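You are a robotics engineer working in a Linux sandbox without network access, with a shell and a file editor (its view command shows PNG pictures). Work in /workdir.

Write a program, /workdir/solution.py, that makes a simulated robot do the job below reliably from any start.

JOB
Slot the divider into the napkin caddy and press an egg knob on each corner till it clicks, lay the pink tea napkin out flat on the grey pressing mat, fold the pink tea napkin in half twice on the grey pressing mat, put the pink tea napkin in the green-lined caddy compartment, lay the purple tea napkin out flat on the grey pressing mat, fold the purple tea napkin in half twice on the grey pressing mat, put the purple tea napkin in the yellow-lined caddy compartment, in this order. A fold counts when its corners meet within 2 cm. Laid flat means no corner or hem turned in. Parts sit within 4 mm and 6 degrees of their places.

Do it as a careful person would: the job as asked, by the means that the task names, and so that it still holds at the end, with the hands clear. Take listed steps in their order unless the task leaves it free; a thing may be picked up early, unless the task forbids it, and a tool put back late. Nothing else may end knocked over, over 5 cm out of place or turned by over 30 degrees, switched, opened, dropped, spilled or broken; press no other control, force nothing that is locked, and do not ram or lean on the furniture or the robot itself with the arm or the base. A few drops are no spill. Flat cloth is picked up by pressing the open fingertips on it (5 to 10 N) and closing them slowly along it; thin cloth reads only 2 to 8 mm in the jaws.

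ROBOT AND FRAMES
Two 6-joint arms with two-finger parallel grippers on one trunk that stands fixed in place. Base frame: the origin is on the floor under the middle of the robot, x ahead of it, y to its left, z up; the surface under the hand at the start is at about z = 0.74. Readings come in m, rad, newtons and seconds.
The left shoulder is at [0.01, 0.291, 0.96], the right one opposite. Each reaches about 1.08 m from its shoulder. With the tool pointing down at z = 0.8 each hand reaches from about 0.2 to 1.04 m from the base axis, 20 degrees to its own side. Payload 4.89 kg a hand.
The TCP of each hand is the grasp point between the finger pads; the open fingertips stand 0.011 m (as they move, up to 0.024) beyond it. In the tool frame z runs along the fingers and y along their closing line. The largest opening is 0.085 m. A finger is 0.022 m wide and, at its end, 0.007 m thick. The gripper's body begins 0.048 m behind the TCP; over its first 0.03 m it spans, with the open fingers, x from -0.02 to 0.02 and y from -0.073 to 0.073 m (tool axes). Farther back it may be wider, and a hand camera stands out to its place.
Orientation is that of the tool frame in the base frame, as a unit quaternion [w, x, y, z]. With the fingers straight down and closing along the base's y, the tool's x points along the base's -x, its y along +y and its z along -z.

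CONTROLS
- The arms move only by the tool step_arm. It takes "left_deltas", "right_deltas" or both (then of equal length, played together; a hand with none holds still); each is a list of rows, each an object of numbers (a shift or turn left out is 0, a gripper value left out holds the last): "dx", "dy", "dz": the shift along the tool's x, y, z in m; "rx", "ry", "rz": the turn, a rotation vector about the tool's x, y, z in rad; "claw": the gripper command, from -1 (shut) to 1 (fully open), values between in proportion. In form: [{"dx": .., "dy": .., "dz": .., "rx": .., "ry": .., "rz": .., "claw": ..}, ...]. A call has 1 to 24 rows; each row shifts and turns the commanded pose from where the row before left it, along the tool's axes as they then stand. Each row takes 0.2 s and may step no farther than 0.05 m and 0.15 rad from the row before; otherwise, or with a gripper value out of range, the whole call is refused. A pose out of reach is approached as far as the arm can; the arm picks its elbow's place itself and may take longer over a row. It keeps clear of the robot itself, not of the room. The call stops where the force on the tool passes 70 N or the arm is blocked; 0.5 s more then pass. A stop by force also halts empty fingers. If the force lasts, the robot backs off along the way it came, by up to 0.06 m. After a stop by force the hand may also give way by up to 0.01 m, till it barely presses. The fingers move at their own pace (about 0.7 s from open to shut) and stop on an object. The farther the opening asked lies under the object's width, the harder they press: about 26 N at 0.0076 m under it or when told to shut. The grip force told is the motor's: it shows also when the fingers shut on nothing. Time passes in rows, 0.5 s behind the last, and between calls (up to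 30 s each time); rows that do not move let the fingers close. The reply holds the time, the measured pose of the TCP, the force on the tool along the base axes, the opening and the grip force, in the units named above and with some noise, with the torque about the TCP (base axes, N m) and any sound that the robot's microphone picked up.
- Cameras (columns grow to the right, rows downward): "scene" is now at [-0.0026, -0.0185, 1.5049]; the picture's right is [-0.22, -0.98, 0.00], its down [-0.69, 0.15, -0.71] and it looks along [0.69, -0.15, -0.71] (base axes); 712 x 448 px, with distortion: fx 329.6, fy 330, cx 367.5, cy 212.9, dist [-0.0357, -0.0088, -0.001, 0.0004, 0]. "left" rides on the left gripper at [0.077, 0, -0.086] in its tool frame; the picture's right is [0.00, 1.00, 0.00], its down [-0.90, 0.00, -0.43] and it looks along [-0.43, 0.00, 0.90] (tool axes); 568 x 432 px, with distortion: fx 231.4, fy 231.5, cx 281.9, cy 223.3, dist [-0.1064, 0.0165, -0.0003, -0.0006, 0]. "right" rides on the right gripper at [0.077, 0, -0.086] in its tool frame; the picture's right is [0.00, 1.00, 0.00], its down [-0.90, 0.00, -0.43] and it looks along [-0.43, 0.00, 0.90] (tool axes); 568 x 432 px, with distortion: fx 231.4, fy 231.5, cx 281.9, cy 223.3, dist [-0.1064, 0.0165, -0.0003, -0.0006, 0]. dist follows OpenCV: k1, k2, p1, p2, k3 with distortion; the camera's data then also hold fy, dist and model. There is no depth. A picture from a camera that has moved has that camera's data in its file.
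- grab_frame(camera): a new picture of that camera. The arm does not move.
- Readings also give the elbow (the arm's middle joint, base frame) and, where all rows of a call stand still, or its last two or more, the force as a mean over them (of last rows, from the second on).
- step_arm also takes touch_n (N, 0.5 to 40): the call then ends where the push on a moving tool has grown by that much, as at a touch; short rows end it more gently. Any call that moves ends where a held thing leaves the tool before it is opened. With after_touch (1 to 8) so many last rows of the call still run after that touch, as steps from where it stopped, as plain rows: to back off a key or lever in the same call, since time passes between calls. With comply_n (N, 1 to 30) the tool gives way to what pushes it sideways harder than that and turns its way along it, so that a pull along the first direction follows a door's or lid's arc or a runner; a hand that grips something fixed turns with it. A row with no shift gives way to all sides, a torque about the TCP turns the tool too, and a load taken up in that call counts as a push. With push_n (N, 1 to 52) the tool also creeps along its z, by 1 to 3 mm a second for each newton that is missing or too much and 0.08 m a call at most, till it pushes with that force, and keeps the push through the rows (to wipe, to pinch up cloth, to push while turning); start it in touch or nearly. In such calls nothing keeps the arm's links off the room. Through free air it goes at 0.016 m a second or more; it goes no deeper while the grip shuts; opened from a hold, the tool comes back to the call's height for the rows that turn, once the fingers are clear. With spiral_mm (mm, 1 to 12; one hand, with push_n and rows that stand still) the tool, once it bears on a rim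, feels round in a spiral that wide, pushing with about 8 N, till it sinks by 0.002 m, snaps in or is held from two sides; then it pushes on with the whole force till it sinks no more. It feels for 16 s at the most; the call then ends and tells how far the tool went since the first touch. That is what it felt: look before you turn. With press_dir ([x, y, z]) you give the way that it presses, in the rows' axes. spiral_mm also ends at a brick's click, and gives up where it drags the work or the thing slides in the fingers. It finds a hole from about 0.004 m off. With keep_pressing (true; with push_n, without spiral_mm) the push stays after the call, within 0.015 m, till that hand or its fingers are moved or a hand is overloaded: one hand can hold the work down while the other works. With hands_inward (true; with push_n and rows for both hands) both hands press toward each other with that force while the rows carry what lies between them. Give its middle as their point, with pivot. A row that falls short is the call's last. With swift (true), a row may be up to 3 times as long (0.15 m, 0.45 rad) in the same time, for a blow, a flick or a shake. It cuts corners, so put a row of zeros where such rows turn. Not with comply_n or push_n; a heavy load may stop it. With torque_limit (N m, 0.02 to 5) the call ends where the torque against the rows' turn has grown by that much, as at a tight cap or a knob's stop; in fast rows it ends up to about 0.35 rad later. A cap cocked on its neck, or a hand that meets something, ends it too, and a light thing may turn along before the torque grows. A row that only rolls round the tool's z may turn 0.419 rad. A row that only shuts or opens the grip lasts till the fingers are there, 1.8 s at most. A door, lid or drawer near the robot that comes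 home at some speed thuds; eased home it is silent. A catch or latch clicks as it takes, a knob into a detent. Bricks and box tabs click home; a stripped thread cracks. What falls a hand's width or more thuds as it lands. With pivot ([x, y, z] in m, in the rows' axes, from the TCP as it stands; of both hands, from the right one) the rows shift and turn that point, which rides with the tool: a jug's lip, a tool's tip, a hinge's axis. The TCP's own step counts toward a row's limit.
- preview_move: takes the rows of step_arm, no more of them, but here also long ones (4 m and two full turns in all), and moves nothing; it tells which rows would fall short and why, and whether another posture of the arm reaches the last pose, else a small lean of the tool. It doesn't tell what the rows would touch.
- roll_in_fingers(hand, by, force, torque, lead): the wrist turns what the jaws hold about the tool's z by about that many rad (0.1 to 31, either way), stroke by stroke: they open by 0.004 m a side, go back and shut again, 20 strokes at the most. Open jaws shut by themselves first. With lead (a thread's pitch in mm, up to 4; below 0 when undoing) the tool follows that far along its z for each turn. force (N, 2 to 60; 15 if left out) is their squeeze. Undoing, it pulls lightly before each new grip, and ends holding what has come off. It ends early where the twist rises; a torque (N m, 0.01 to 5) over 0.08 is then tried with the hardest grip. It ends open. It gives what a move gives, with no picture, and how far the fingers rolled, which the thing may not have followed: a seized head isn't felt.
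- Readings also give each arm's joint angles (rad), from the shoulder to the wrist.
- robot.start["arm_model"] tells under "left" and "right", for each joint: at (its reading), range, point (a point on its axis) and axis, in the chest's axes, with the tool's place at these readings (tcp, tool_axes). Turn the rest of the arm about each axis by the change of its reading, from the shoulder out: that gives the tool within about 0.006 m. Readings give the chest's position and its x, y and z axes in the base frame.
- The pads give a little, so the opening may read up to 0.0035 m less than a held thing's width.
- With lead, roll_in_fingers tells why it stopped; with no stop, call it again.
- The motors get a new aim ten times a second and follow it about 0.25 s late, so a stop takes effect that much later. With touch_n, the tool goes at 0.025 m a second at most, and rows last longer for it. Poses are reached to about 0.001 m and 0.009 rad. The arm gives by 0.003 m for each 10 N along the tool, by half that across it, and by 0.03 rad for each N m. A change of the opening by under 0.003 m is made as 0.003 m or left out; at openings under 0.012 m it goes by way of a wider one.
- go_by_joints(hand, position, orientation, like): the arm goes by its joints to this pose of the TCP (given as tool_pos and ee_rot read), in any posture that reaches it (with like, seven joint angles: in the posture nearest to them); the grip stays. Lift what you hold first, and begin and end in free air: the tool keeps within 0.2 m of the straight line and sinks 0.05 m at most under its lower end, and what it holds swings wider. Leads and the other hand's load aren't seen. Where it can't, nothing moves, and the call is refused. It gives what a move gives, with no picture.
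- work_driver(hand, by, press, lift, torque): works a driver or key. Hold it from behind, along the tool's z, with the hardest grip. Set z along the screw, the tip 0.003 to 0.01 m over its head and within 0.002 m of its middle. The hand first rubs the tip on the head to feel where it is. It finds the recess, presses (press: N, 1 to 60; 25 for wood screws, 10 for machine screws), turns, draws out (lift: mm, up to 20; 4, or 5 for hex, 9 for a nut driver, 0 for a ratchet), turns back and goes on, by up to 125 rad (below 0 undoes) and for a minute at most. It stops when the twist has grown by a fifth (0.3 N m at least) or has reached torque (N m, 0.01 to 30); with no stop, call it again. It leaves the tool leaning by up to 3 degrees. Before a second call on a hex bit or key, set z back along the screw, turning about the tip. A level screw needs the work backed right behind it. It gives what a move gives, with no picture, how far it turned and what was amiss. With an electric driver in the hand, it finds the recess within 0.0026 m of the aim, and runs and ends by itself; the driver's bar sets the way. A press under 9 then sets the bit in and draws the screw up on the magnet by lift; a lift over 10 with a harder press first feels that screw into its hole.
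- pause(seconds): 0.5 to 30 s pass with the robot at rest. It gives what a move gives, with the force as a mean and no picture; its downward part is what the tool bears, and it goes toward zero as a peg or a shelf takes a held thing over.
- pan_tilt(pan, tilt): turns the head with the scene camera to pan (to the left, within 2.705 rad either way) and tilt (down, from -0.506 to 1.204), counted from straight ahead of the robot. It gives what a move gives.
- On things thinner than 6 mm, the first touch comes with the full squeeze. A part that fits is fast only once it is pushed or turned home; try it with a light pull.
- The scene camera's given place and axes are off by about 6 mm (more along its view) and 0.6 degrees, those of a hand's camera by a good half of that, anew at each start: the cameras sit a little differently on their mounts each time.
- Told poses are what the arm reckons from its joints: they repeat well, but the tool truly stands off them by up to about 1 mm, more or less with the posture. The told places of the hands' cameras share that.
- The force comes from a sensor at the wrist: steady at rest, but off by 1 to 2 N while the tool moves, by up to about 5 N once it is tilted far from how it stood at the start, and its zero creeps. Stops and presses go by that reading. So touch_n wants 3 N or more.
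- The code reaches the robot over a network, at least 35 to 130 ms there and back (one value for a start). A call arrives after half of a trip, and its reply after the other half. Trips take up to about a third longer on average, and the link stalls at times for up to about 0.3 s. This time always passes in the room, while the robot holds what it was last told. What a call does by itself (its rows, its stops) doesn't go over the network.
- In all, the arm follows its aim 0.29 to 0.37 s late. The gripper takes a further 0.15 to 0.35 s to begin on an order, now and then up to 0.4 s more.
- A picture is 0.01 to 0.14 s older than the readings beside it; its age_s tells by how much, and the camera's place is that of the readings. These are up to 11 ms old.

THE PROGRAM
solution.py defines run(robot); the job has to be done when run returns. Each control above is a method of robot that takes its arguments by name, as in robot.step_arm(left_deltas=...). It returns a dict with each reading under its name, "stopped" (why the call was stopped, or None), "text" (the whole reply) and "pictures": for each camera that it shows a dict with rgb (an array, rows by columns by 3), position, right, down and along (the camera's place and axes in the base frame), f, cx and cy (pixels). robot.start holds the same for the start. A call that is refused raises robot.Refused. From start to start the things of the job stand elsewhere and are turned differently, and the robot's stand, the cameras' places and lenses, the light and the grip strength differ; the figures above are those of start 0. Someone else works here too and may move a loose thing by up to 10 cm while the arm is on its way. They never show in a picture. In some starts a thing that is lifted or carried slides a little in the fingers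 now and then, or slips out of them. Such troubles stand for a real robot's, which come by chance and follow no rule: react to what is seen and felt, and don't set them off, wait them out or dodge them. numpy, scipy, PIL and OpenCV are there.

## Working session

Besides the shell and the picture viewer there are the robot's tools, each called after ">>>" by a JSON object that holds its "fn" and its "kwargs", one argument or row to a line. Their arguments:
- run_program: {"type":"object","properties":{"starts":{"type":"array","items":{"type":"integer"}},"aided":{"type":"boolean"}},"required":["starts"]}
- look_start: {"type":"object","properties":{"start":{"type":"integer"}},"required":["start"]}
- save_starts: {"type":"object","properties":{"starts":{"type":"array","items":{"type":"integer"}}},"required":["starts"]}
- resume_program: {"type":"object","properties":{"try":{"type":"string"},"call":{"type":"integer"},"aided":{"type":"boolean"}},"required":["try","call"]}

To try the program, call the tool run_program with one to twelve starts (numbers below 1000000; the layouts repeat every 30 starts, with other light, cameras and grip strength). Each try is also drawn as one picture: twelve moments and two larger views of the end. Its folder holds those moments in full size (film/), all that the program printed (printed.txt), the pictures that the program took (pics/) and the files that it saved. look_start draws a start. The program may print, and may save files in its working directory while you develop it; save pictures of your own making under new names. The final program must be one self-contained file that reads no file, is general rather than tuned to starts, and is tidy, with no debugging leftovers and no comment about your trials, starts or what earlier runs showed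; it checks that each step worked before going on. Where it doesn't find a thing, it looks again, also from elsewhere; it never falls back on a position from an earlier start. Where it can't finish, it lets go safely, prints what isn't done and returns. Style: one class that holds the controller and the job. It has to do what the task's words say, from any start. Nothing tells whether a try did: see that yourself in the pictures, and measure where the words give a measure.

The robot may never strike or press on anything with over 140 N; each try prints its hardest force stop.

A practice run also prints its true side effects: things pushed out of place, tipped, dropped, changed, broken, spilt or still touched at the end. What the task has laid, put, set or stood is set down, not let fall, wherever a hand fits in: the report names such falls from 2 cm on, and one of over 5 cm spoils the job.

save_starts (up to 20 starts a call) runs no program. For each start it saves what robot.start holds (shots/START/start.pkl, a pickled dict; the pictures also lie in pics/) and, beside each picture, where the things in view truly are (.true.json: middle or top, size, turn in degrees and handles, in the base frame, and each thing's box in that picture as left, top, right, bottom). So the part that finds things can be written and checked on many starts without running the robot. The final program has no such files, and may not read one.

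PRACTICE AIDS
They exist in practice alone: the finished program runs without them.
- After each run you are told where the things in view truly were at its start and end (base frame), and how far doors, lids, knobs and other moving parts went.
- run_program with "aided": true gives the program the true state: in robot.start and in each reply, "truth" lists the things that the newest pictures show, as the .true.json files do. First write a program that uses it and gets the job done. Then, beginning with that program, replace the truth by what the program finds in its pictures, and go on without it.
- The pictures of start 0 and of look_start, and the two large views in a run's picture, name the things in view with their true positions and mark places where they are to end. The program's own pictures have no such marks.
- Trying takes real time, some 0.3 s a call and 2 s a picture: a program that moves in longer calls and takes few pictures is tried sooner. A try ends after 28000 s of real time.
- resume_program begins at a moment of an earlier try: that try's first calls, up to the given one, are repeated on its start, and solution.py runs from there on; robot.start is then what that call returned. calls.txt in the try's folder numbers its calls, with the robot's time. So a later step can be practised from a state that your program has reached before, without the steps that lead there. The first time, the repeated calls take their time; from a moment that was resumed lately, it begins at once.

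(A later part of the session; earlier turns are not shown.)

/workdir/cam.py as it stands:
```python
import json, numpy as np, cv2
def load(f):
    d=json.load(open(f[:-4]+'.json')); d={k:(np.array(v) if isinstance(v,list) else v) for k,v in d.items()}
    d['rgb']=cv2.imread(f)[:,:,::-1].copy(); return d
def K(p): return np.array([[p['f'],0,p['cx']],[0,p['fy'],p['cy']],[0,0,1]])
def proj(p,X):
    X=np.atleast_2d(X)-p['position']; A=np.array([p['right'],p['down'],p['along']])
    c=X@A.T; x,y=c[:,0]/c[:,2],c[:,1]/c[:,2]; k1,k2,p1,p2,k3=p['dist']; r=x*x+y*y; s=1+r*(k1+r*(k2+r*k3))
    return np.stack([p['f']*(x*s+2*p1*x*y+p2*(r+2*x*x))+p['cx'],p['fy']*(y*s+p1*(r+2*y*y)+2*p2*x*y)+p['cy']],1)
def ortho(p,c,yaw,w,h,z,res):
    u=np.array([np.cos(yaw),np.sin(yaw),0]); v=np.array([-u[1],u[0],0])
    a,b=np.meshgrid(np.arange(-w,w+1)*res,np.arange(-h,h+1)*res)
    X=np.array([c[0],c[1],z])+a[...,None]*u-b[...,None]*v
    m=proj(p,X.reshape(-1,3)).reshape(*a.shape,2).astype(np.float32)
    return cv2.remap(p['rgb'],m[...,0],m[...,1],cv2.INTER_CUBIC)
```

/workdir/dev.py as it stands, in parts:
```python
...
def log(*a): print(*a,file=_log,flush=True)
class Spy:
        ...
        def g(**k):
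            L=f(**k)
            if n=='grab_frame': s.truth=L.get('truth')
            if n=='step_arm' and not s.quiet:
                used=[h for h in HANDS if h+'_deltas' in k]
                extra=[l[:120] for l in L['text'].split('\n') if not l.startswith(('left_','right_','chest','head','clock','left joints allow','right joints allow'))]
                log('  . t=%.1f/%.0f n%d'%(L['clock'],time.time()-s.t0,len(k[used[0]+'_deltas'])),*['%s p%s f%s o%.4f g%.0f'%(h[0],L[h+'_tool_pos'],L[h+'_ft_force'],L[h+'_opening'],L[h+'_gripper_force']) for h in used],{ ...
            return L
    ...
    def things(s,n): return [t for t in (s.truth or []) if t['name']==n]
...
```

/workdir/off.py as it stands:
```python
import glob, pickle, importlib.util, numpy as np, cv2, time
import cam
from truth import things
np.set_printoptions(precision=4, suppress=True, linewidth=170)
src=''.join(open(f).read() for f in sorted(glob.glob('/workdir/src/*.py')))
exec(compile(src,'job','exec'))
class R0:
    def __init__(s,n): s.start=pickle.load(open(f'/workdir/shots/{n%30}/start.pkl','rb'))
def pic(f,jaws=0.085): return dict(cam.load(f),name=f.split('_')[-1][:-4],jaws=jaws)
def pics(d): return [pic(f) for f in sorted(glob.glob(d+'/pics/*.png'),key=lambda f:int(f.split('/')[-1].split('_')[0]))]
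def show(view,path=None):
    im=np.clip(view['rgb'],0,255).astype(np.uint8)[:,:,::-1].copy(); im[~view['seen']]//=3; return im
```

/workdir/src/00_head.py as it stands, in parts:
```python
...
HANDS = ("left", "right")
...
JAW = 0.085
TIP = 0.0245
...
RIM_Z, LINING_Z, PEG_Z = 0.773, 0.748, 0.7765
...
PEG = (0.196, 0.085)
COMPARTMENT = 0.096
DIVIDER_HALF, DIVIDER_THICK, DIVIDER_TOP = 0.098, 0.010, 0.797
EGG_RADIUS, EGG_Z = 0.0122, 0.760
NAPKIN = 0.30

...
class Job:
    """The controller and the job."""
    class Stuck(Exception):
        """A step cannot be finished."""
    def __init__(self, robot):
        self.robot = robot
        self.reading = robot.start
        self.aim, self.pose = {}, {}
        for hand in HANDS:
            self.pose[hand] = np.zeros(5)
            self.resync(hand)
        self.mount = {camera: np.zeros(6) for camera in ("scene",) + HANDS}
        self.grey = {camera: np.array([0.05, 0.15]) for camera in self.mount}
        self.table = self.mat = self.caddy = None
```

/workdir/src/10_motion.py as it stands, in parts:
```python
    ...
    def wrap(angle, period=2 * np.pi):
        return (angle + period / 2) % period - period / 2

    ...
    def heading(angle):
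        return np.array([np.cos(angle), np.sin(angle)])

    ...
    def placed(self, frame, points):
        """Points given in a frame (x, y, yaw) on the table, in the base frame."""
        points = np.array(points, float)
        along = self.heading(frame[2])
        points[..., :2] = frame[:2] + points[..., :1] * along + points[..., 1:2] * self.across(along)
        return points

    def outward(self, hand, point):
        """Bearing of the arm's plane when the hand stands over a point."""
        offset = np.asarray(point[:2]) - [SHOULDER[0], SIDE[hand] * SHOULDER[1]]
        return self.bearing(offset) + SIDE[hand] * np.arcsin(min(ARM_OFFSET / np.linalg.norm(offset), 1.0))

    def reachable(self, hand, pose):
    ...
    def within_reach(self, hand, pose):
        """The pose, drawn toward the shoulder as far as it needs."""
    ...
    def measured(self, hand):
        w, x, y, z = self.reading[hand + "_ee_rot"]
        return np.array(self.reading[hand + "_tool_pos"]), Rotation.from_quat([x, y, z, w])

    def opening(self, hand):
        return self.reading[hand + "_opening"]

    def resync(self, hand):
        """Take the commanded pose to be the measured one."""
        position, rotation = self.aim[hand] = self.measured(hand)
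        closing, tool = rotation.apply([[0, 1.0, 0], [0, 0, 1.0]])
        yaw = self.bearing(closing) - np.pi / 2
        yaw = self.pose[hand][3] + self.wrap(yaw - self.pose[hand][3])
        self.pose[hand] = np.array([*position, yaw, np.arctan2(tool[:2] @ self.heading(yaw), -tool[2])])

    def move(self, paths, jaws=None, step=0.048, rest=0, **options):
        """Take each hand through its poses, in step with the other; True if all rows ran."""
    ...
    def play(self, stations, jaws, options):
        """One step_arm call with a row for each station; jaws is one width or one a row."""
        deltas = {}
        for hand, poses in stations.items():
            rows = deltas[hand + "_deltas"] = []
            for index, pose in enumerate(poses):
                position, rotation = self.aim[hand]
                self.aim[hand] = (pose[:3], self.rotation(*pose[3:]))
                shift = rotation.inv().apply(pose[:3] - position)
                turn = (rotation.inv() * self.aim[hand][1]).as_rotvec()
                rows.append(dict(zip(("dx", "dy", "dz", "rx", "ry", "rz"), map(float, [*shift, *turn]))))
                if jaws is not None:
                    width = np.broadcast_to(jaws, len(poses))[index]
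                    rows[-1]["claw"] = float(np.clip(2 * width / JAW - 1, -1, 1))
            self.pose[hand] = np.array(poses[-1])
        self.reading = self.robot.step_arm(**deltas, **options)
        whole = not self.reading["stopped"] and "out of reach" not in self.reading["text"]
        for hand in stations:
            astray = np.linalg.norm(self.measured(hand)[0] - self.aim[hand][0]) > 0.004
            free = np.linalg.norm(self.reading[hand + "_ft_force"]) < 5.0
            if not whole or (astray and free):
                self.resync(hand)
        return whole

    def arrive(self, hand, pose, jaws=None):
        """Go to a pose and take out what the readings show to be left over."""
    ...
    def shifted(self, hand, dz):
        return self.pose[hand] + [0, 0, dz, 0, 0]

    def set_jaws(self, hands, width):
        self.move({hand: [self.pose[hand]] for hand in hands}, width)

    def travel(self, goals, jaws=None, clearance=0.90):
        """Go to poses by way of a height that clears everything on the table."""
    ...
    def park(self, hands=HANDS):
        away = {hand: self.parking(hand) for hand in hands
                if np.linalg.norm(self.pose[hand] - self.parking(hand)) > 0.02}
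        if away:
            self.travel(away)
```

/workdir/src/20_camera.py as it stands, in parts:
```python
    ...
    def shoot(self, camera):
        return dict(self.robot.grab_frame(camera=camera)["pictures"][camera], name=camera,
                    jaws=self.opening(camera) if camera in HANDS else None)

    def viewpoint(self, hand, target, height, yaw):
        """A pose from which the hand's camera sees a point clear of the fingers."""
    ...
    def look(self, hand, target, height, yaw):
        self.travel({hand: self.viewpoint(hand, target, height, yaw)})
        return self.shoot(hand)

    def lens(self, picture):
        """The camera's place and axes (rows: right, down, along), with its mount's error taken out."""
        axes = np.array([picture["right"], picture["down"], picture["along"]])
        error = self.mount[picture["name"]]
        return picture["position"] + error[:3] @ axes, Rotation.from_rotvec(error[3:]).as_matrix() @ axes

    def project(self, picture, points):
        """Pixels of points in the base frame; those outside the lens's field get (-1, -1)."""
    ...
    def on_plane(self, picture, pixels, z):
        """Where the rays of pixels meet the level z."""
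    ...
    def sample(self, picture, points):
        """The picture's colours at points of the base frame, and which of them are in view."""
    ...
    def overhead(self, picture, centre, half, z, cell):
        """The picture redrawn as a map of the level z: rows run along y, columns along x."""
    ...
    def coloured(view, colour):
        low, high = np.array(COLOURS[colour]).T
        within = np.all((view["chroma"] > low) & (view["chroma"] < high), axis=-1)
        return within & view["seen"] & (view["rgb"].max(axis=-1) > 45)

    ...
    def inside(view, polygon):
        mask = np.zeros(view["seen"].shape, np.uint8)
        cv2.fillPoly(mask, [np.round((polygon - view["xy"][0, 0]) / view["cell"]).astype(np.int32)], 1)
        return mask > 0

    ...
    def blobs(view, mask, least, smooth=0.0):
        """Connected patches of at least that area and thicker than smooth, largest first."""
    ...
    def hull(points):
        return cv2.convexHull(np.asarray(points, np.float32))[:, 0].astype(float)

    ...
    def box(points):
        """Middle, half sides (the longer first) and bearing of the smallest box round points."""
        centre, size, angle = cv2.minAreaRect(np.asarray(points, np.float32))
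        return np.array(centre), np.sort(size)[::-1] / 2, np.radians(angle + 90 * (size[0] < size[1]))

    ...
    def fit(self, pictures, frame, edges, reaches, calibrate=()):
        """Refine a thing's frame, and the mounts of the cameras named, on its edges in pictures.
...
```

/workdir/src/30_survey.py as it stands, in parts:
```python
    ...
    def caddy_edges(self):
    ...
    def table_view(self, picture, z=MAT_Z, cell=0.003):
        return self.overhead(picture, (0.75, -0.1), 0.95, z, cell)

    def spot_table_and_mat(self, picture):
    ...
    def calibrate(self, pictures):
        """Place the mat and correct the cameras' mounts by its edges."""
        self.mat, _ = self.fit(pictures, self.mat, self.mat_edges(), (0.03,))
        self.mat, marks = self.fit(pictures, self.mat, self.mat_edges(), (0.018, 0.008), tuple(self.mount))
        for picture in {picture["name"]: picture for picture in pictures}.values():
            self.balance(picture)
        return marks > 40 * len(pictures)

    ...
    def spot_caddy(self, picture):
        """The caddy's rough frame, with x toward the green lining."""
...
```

View /workdir/tmp/a.png

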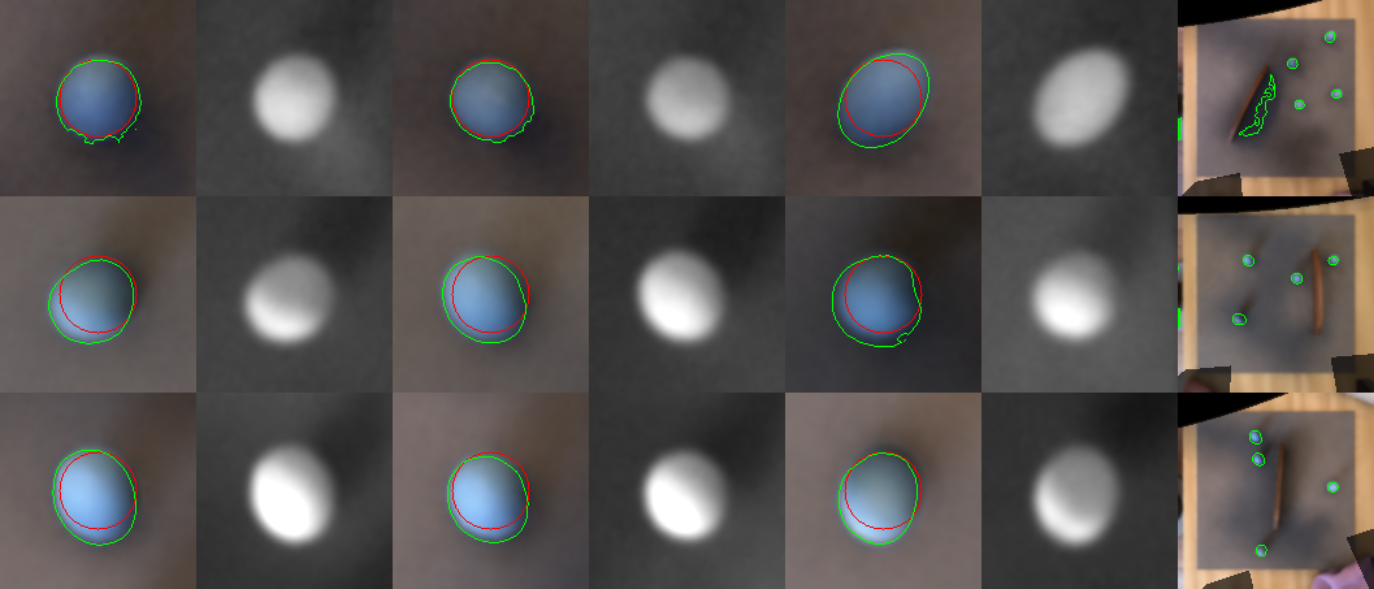

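```bash
cd /workdir; cat >> src/20_camera.py <<'EOF'
    def round_outline(self, picture, centre, z, radii, weights):
        """Fit an ellipse to the rim of a round thing at the level z, across which a mix of red, green
        and blue falls. Returns its middle, half axes (the longer first) and bearing, or None."""
        steps = np.linspace(*radii, 40)
        rays = self.heading(np.linspace(0, 2 * np.pi, 48, endpoint=False)).T
        for _ in range(3):
            points = centre + rays[:, None] * steps[:, None]
            rgb, _ = self.sample(picture, np.concatenate([points, np.full((48, 40, 1), z)], axis=-1))
            profile = cv2.GaussianBlur((rgb @ weights).astype(np.float32), (0, 0), 1.5, sigmaY=0.7)
            if np.median(profile[:, 0] - profile[:, -1]) < 8:
                return None
            rim = points[np.arange(48), np.gradient(profile, axis=1).argmin(axis=1)]
            for keep in (42, 36, 36):
                middle, size, angle = cv2.fitEllipse((1000 * rim).astype(np.float32))
                local = self.placed(np.array([0, 0, -np.radians(angle)]), 1000 * rim - middle)
                rim = rim[np.argsort(np.abs(np.linalg.norm(2 * local / size, axis=1) - 1))[:keep]]
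            if not np.linalg.norm(np.array(middle) / 1000 - centre) < radii[1]:
                return None
            centre = np.array(middle) / 1000
        return centre, np.sort(size)[::-1] / 2000, np.radians(angle + 90 * (size[0] < size[1]))

EOF
cat >> src/30_survey.py <<'EOF'
    def views_of_table(self):
        """Pictures that cover the table between them, taken one by one as they are asked for."""
        self.park()
        yield self.shoot("scene")
        for hand, aside in (("right", 0.0), ("right", -0.36), ("left", 0.34)):
            self.park([other for other in HANDS if other != hand])
            for ahead in (0.0, 0.22):
                target = self.mat[:2] + [ahead, aside]
                yield self.look(hand, target, 0.38, self.outward(hand, target))

    def locate_caddy(self):
        """Measure the caddy's frame from above, where it was last seen or wherever it is now."""
        def guesses():
            if self.caddy is not None:
                yield self.caddy
            yield from map(self.spot_caddy, self.views_of_table())

        for guess in guesses():
            for _ in range(0 if guess is None else 2):
                self.park(["left"])
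                picture = self.look("right", guess, 0.30, self.wrap(guess[2], np.pi) + np.pi / 2)
                rough = self.spot_caddy(picture)
                if rough is None:
                    break
                frame, marks = self.fit([picture], rough, self.caddy_edges(), (0.025, 0.01, 0.005))
                if marks > 130 and np.linalg.norm(frame[:2] - guess[:2]) < 0.04:
                    self.caddy = frame
                    return
                guess = rough
        raise self.Stuck("the caddy was not found")

EOF
cat > src/40_assembly.py <<'EOF'
    # ------------------------------------------------------------- divider

    def spot_divider(self, picture):
        """Middle, half sides and bearing of the divider's outline in a picture, or None."""
        view = self.table_view(picture, DIVIDER_Z, 0.002)
        brown = self.coloured(view, "brown") & self.inside(view, self.table)
        for patch in self.blobs(view, brown, 0.001, 0.005):
            centre, half, _ = self.box(view["xy"][patch])
            near = self.overhead(picture, centre, 0.13, DIVIDER_Z, 0.0007)
            redness = near["rgb"] @ [1, -1, 0] - near["rgb"][..., 1] * (np.exp(np.mean(self.grey[picture["name"]])) - 1)
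            board = self.coloured(near, "brown") & self.inside(near, self.hull(view["xy"][patch]))
            if not board.any():
                continue
            solid = (redness > 0.5 * np.median(redness[board])) & (near["chroma"][..., 0] > -0.1) & near["seen"]
            for part in self.blobs(near, solid, 0.001, 0.004):
                centre, half, bearing = self.box(near["xy"][part])
                if (part & board).any() and abs(half[0] - DIVIDER_HALF) < 0.02 and half[1] < 0.04:
                    return centre, half, bearing
        return None

    def locate_divider(self, guess=None):
        """The divider's outline from straight above."""
        def guesses():
            yield guess
            yield from map(self.spot_divider, self.views_of_table())

        for found in guesses():
            for _ in range(0 if found is None else 3):
                self.park(["left"])
                picture = self.look("right", found[0], 0.24, self.wrap(found[2] + np.pi / 2, np.pi))
                found = self.spot_divider(picture)
                if found is None:
                    break
                if np.linalg.norm(self.lens(picture)[0][:2] - found[0]) < 0.012:
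                    return found
        raise self.Stuck("the divider was not found")

    def slot_error(self, divider):
        """How far the divider's outline is from the slots, and by what angle."""
        return (np.linalg.norm(divider[0] - self.caddy[:2]),
                abs(self.wrap(divider[2] - self.caddy[2] - np.pi / 2, np.pi)))

    def slot_divider(self):
        divider, home = None, False
        for _ in range(6):
            self.locate_caddy()
            divider = self.locate_divider(divider)
            gap, turn = self.slot_error(divider)
            if home and gap < 0.003 and turn < 0.04:
                return
            if divider[1][1] > 0.015:
                raise self.Stuck("the divider lies on its side")
            home = self.carry_divider(divider, in_slots=gap < 0.03)
            divider = (self.caddy[:2], None, self.caddy[2] + np.pi / 2)
        raise self.Stuck("the divider does not sit in its slots")

    def carry_divider(self, divider, in_slots):
        """Take the divider by its arch and push it into the slots; True if it went all the way down."""
        seat = DIVIDER_TOP + SLOT_RISE
        yaw = self.wrap(divider[2] - np.pi / 2, np.pi) + np.pi / 2
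        grasp = np.array([*divider[0], seat if in_slots else DIVIDER_TOP, yaw, 0.0])
        self.travel({"right": grasp + [0, 0, 0.04, 0, 0]}, jaws=0.032, clearance=0.86)
        self.arrive("right", grasp)
        self.set_jaws(["right"], 0.0)
        if abs(self.opening("right") - DIVIDER_THICK) > 0.004:
            self.let_go("right", 0.032)
            return False
        over = np.array([*self.caddy[:2], seat + 0.03, yaw + self.wrap(self.caddy[2] + np.pi / 2 - yaw, np.pi), 0.0])
        self.travel({"right": over}, clearance=0.86)
        if self.opening("right") > 0.004:
            self.arrive("right", over)
            self.move({"right": [self.shifted("right", -0.036)]}, touch_n=5.0)
            options = {"spiral_mm": 5} if self.pose["right"][2] > seat + 0.012 else {}
            self.move({"right": [self.pose["right"]]}, rest=3, push_n=15.0, **options)
        home = self.measured("right")[0][2] < seat + 0.002
        self.let_go("right", 0.032)
        return home

    def let_go(self, hand, width, lift=0.05):
        """Ease off any push, open and rise."""
        self.resync(hand)
        self.set_jaws([hand], width)
        self.move({hand: [self.within_reach(hand, self.shifted(hand, lift))]}, rest=1)

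    # ---------------------------------------------------------------- eggs

    def pegs(self):
        """The four pegs, the farthest from the shoulder first."""
        pegs = self.placed(self.caddy, [[a * PEG[0], b * PEG[1]] for a in (1, -1) for b in (1, -1)])
        return pegs

    def spot_eggs(self, picture, z=EGG_Z):
        """Rough places of all egg knobs in a picture."""
        view = self.table_view(picture, z, 0.002)
        blueness = (view["rgb"] @ [-1, 0, 1]).astype(np.float32)
        standout = cv2.morphologyEx(blueness, cv2.MORPH_TOPHAT, np.ones((21, 21), np.uint8))
        blue = self.coloured(view, "blue") & (standout > 25) & self.inside(view, self.table)
        return [view["xy"][patch].mean(axis=0) for patch in self.blobs(view, blue, 1.5e-4, 0.006)
                if patch.sum() * view["cell"] ** 2 < 2e-3]

    def egg_outline(self, picture, near, z):
        return self.round_outline(picture, np.asarray(near[:2]), z, (0.006, 0.024), (-1, 0, 1))

    def loose_eggs(self, picture):
        return [egg for egg in self.spot_eggs(picture)
                if np.linalg.norm(self.pegs() - egg, axis=1).min() > 0.03
                or self.egg_outline(picture, egg, EGG_Z) and not self.near_peg(picture, egg)]

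    def near_peg(self, picture, egg):
        """Whether an egg seen at that place on the table's level would be on a peg at a peg's level."""
        raised = self.on_plane(picture, self.project(picture, np.append(egg, EGG_Z)), EGG_Z + EGG_RISE)
        return np.linalg.norm(self.pegs() - raised, axis=1).min() < 0.008

    def locate_egg(self):
        """A loose egg's outline from straight above: the one farthest from the robot."""
        def pictures():
            yield self.look("right", self.mat, 0.32, self.outward("right", self.mat))
            yield from self.views_of_table()

        for picture in pictures():
            eggs = [egg for egg in self.spot_eggs(picture) if not self.near_peg(picture, egg)]
            for egg in sorted(eggs, key=lambda egg: egg[0]):
                for _ in range(2):
                    self.park(["left"])
                    close = self.look("right", egg, 0.17, self.outward("right", egg))
                    seen = [other for other in self.spot_eggs(close) if not self.near_peg(close, other)]
                    nearest = min(seen, key=lambda other: np.linalg.norm(other - egg), default=None)
                    outline = None if nearest is None else self.egg_outline(close, nearest, EGG_Z)
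                    if outline is None:
                        break
                    if np.linalg.norm(outline[0] - egg) < 0.015:
                        return outline
                    egg = outline[0]
        raise self.Stuck("no loose egg knob was found")

    def egg_pose(self, centre, z, yaw, lean):
        """The hand's pose with an egg's middle at that place."""
        return np.array([*(centre - EGG_HOLD * np.tan(lean) * self.heading(yaw)), z + EGG_HOLD, yaw, lean])

    def peg_attitude(self, *places):
        """Yaw (from outward) and the least lean with which the hand can work at all these places."""
        for swing, lean in [(0.0, lean) for lean in (0.0, 0.1, 0.2, 0.3, 0.4)] + \
                           [(2.88, -lean) for lean in np.arange(0.4, 0.95, 0.05)]:
            if all(self.reachable("right", self.egg_pose(place, z, self.outward("right", place) + swing, lean))
                   for place in places for z in (EGG_Z, EGG_Z + EGG_RISE + 0.015)):
                return swing, lean
        raise self.Stuck("a corner of the caddy is out of reach")

    def held_egg(self, picture):
        """Where the held egg's middle is, from the TCP in the tool's axes, or None without one."""
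        position, rotation = self.measured("right")
        z = position[2] - EGG_HOLD
        expected = position[:2] + EGG_HOLD * np.tan(self.pose["right"][4]) * self.heading(self.pose["right"][3])
        outline = self.egg_outline(picture, expected, z) if self.opening("right") > 0.018 else None
        return None if outline is None else rotation.inv().apply(np.append(outline[0], z) - position)

    def backed(self, pose, distance):
        """A pose drawn back along the fingers."""
        return pose - np.append(self.rotation(*pose[3:]).apply([0, 0, distance]), [0, 0])

    def sight_peg(self, index, swing, lean):
        """Bring the hand up to a peg and measure its place there; with the picture."""
        for _ in range(3):
            peg = self.pegs()[index]
            pose = self.egg_pose(peg, EGG_Z + EGG_RISE + 0.008, self.outward("right", peg) + swing, lean)
            self.travel({"right": self.backed(pose, 0.04)}, clearance=0.86)
            picture = self.shoot("right")
            outline = self.round_outline(picture, peg, PEG_Z, (0.001, 0.007), (1, -0.5, -0.8))
            if outline and np.linalg.norm(outline[0] - peg) < 0.004 and 0.002 < outline[1][1] < 0.0045:
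                return outline[0], picture
            self.locate_caddy()
        return self.pegs()[index], picture

    def fit_egg(self, index):
        """Fetch an egg and press it on a peg; True if it clicked."""
        centre, half, bearing = self.locate_egg()
        swing, lean = self.peg_attitude(centre, self.pegs()[index])
        grasp = self.egg_pose(centre, EGG_Z, self.outward("right", centre) + swing, lean)
        self.travel({"right": grasp + [0, 0, 0.04, 0, 0]}, jaws=0.046, clearance=0.86)
        self.arrive("right", grasp)
        grip = self.measured("right")[1].inv().apply(np.append(centre, EGG_Z) - self.measured("right")[0]) * [1, 0, 1]
        self.set_jaws(["right"], 0.0)
        taken = self.held_egg(self.shoot("right"))
        if taken is None:
            self.let_go("right", 0.046)
            return False
        peg, picture = self.sight_peg(index, swing, lean)
        carried = self.held_egg(picture)
        log('egg', centre, half, 'grip', grip, 'taken', taken, 'carried', carried, 'peg', peg, peg - self.pegs()[index])
        if carried is None:
            return False
        if np.linalg.norm(carried - taken) > 0.0012:
            self.travel({"right": grasp + [0, 0, 0.02, 0, 0]}, clearance=0.86)
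            self.move({"right": [self.shifted("right", -0.022)]}, touch_n=3.0)
            self.let_go("right", 0.046)
            return False
        pose = self.pose["right"].copy()
        pose[:3] = np.append(peg, EGG_Z + EGG_RISE + 0.012) - self.rotation(*pose[3:]).apply(grip)
        self.arrive("right", pose)
        self.heard.clear()
        self.move({"right": [self.shifted("right", -0.016)]}, touch_n=4.0)
        self.press_down("right", 28.0, spiral_mm=4)
        self.let_go("right", 0.046, 0.04)
        for _ in range(2):
            if "snap" not in self.heard and self.egg_on_peg(peg):
                self.thumb(peg, pose[3], lean)
        return "snap" in self.heard

    def press_down(self, hand, force, rest=2, **options):
        down = self.aim[hand][1].inv().apply([0, 0, -1.0])
        self.move({hand: [self.pose[hand]]}, rest=rest, push_n=force, press_dir=down.tolist(), **options)

    def egg_on_peg(self, peg):
        outline = self.egg_outline(self.shoot("right"), peg, EGG_Z + EGG_RISE)
        return outline is not None and np.linalg.norm(outline[0] - peg) < 0.006

    def thumb(self, peg, yaw, lean):
        """Press a seated egg home from above with the shut fingertips."""
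        touch = np.array([-0.009 * np.sign(lean) * (abs(lean) > 0.05), 0, TIP])
        top = np.append(peg, EGG_Z + EGG_RISE + 0.016 + 0.014) - self.rotation(yaw, lean).apply(touch)
        self.set_jaws(["right"], 0.0)
        self.arrive("right", [*top, yaw, lean])
        self.move({"right": [self.shifted("right", -0.02)]}, touch_n=4.0)
        self.press_down("right", 32.0, rest=6)
        self.move({"right": [self.within_reach("right", self.shifted("right", 0.05))]}, rest=1)
        self.set_jaws(["right"], 0.046)

    def fit_eggs(self):
        for index in range(4):
            for _ in range(5):
                if self.fit_egg(index):
                    break
                self.locate_caddy()
            else:
                raise self.Stuck("an egg knob did not click on")

EOF
python3 - <<'EOF'
s=open('/workdir/src/00_head.py').read()
s=s.replace("""DIVIDER_HALF, DIVIDER_THICK, DIVIDER_TOP = 0.098, 0.010, 0.797
EGG_RADIUS, EGG_Z = 0.0122, 0.760
""","""DIVIDER_HALF, DIVIDER_THICK, DIVIDER_Z, DIVIDER_TOP = 0.098, 0.010, 0.772, 0.797
SLOT_RISE = 0.007  # from the mat up to the slots' floor
EGG_Z, EGG_RISE = 0.760, 0.028  # an egg's middle on the mat, and from there up to a peg
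EGG_HOLD = 0.015  # the TCP above a held egg's middle
""")
s=s.replace("""        self.table = self.mat""","""        self.heard = set()
        self.table = self.mat""")
open('/workdir/src/00_head.py','w').write(s)
s=open('/workdir/src/10_motion.py').read()
s=s.replace("""        whole = not self""","""        self.heard.update(sound for sound in ("snap",) if sound in self.reading["text"])
        whole = not self""")
open('/workdir/src/10_motion.py','w').write(s)
s=open('/workdir/src/20_camera.py').read()
s=s.replace("""        self.travel({hand: self.viewpoint(hand, target, height, yaw)})
""","""        empty = self.reading[hand + "_gripper_force"] < 1.0
        self.travel({hand: self.viewpoint(hand, target, height, yaw)}, JAW if empty else None, 0.86)
""")
open('/workdir/src/20_camera.py','w').write(s)
EOF
echo "log=print" >> off.py
cat > t1.py <<'EOF'
from off import *
for s in (0,4,5,13,17,28):
    P=pics(f'runs/011_start{s}')[3:]; g=things(s); j=Job(R0(s)); t=time.time()
    j.spot_table_and_mat(P[5]); j.calibrate(P[2:9]); d=g('caddy divider')[0]
    for p in (P[5],P[7],P[9]):
        t=time.time(); f=j.spot_divider(p); print(s,p['name'],None if f is None else ((f[0]-d['centre'][:2])*1000,f[1]*1000,np.degrees(j.wrap(f[2]-np.radians(d['yaw']),np.pi)).round(1)),time.time()-t)
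    e=[]
    T=np.array([t['centre'][:2] for t in g('egg knob')])
    for p in P[2:9]+[P[9]]:
        B=j.spot_eggs(p); O=[j.egg_outline(p,b,EGG_Z) for b in B]
        d=np.array([o[0]-T[np.argmin(np.linalg.norm(T-o[0],axis=1))] for o in O if o]); e.append((p['name'][0],len(B),len(d),(d.mean(0)*1000).round(1).tolist()))
    print('   eggs',e)
EOF
python3 t1.py
```

```text
0 scene (array([4.0499, 1.25  ]), array([99.05, 32.55]), np.float64(0.0)) 0.35375547409057617
0 right (array([ 3.1653, -0.2872]), array([97.3157, 10.7388]), np.float64(0.3)) 0.3239912986755371
0 right (array([2.2258, 0.359 ]), array([96.2749,  6.2707]), np.float64(0.5)) 0.24435114860534668
   eggs [('l', 4, 4, [1.7, 0.6]), ('l', 4, 4, [1.6, 0.4]), ('l', 4, 4, [1.6, 0.3]), ('s', 4, 4, [0.1, 1.2]), ('r', 4, 4, [1.4, 0.7]), ('r', 4, 4, [1.3, 0.4]), ('r', 4, 4, [1.0, 0.1]), ('r', 3, 3, [1.6, 0.3])]
4 scene (array([ 3.241 , -0.3302]), array([97.563, 28.026]), np.float64(-1.1)) 0.255312442779541
4 right (array([ 2.5509, -0.823 ]), array([96.5884, 11.4696]), np.float64(-0.7)) 0.34791016578674316
4 right (array([ 0.5379, -0.8608]), array([96.4193,  6.3755]), np.float64(-1.0)) 0.29421401023864746
   eggs [('l', 5, 5, [-17.9, 16.3]), ('l', 4, 4, [0.3, 0.1]), ('l', 5, 5, [-17.2, 16.5]), ('s', 4, 4, [-0.7, 0.2]), ('r', 5, 5, [-17.9, 15.9]), ('r', 4, 4, [0.6, 0.2]), ('r', 4, 4, [0.3, -0.6]), ('r', 2, 2, [0.8, -0.3])]
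5 scene (array([1.0364, 1.4937]), array([98.2399, 21.8535]), np.float64(-0.0)) 0.2370591163635254
5 right (array([-6.285 ,  6.6538]), array([85.1371,  7.2921]), np.float64(0.1)) 0.307422399520874
5 right (array([-5.26, 12.52]), array([81.0798,  5.6349]), np.float64(0.6)) 0.32056140899658203
   eggs [('l', 4, 4, [0.0, 0.0]), ('l', 4, 4, [-0.0, -0.3]), ('l', 4, 4, [0.2, -0.0]), ('s', 4, 4, [0.2, -0.5]), ('r', 4, 4, [-0.1, -0.5]), ('r', 5, 5, [-21.1, -30.6]), ('r', 4, 4, [0.3, -0.3]), ('r', 3, 3, [1.3, 0.1])]
13 scene (array([1.6342, 3.1919]), array([98.5076, 33.3815]), np.float64(1.5)) 0.26891303062438965
13 right (array([1.4071, 1.4784]), array([96.3126, 10.1235]), np.float64(0.3)) 0.32932376861572266
13 right (array([-0.7001,  1.    ]), array([95.9,  6.3]), np.float64(-1.0)) 0.2744464874267578
   eggs [('l', 4, 4, [-0.6, 0.1]), ('l', 4, 4, [-0.4, 0.1]), ('l', 4, 4, [-0.3, 0.2]), ('s', 4, 4, [-1.2, 0.7]), ('r', 4, 4, [-0.7, 0.0]), ('r', 4, 4, [-0.2, 0.2]), ('r', 4, 4, [-0.6, -0.1]), ('r', 2, 2, [-0.4, 0.0])]
17 scene (array([ 1.3888, -0.7013]), array([98.1055, 29.2852]), np.float64(-0.6)) 0.3043701648712158
17 right (array([1.2505, 0.0761]), array([96.6634, 12.8926]), np.float64(-0.1)) 0.27210187911987305
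17 right (array([-1.0281,  0.9481]), array([96.3267,  6.5111]), np.float64(-0.4)) 0.26392459869384766
   eggs [('l', 6, 6, [-53.9, 5.4]), ('l', 4, 4, [-1.4, 0.4]), ('l', 5, 5, [-29.8, 0.8]), ('s', 5, 5, [-39.3, -64.2]), ('r', 6, 6, [-55.5, 6.6]), ('r', 4, 4, [-1.3, 0.6]), ('r', 5, 5, [-34.8, 6.5]), ('r', 2, 2, [-1.0, 0.6])]
28 scene (array([2.3932, 1.7553]), array([99.184 , 32.2223]), np.float64(1.4)) 0.3163764476776123
28 right (array([0.1978, 1.4646]), array([97.327 ,  6.5832]), np.float64(0.1)) 0.24942684173583984
28 right (array([-0.047 ,  2.0246]), array([96.6538,  6.5334]), np.float64(0.1)) 0.25543999671936035
   eggs [('l', 4, 4, [-0.8, 1.4]), ('l', 4, 4, [-0.5, 1.3]), ('l', 4, 4, [-0.7, 1.1]), ('s', 4, 4, [-1.9, 1.9]), ('r', 4, 4, [-0.8, 1.0]), ('r', 4, 4, [-0.6, 1.2]), ('r', 4, 4, [-1.2, 1.8]), ('r', 4, 4, [-0.6, 1.3])]
```

```bash
cd /workdir && ls && wc -l src/* && cat build.sh dev.py
```

```text
__pycache__
build.sh
cam.py
col.py
dev.py
devlib.py
e1.py
e2.py
e3.py
mont.py
off.py
pics
runs
shots
solution.py
src
start0
t1.py
t2.py
tmp
truth.py
   63 src/00_head.py
  154 src/10_motion.py
  183 src/20_camera.py
  108 src/30_survey.py
  236 src/40_assembly.py
    3 src/99_run.py
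  747 total
#!/bin/bash
# build.sh            -> final program ; build.sh exp.py -> dev program
cd /workdir
if [ -z "$1" ]; then cat src/*.py > solution.py; else cat $(ls src/*.py | grep -v 99_run) dev.py "$@" > solution.py; fi
python3 -m py_compile solution.py

import time
np.set_printoptions(precision=4, suppress=True, linewidth=170)
_log=open('log.txt','w')
def log(*a): print(*a,file=_log,flush=True)
class Spy:
    def __init__(s, robot):
        s.r=robot; s.start=robot.start; s.Refused=robot.Refused; s.truth=robot.start.get('truth'); s.t0=time.time(); s.quiet=False
        if 'left_tool_pos' not in s.start: s.start=robot.pause(seconds=0.5)
    def __getattr__(s, n):
        f=getattr(s.r,n)
        def g(**k):
            L=f(**k)
            if n=='grab_frame': s.truth=L.get('truth')
            if n=='step_arm' and not s.quiet:
                used=[h for h in HANDS if h+'_deltas' in k]
                extra=[l[:120] for l in L['text'].split('\n') if not l.startswith(('left_','right_','chest','head','clock','left joints allow','right joints allow'))]
                log('  . t=%.1f/%.0f n%d'%(L['clock'],time.time()-s.t0,len(k[used[0]+'_deltas'])),*['%s p%s f%s o%.4f g%.0f'%(h[0],L[h+'_tool_pos'],L[h+'_ft_force'],L[h+'_opening'],L[h+'_gripper_force']) for h in used],{a:b for a,b in k.items() if 'deltas' not in a} or '',extra or '')
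            return L
        return g
    def things(s,n): return [t for t in (s.truth or []) if t['name']==n]
    def nap(s,ref=None):
        L=s.things('tea napkin')
        if ref is not None and L: L=[min(L,key=lambda t:np.linalg.norm(np.array(t['centre'][:2])-ref[:2]))]
        for n in L: log('   TRUE nap',n['centre'],n['own_corners'],n['lies_open'],n['top_z'])
        return L[0] if L else None
```

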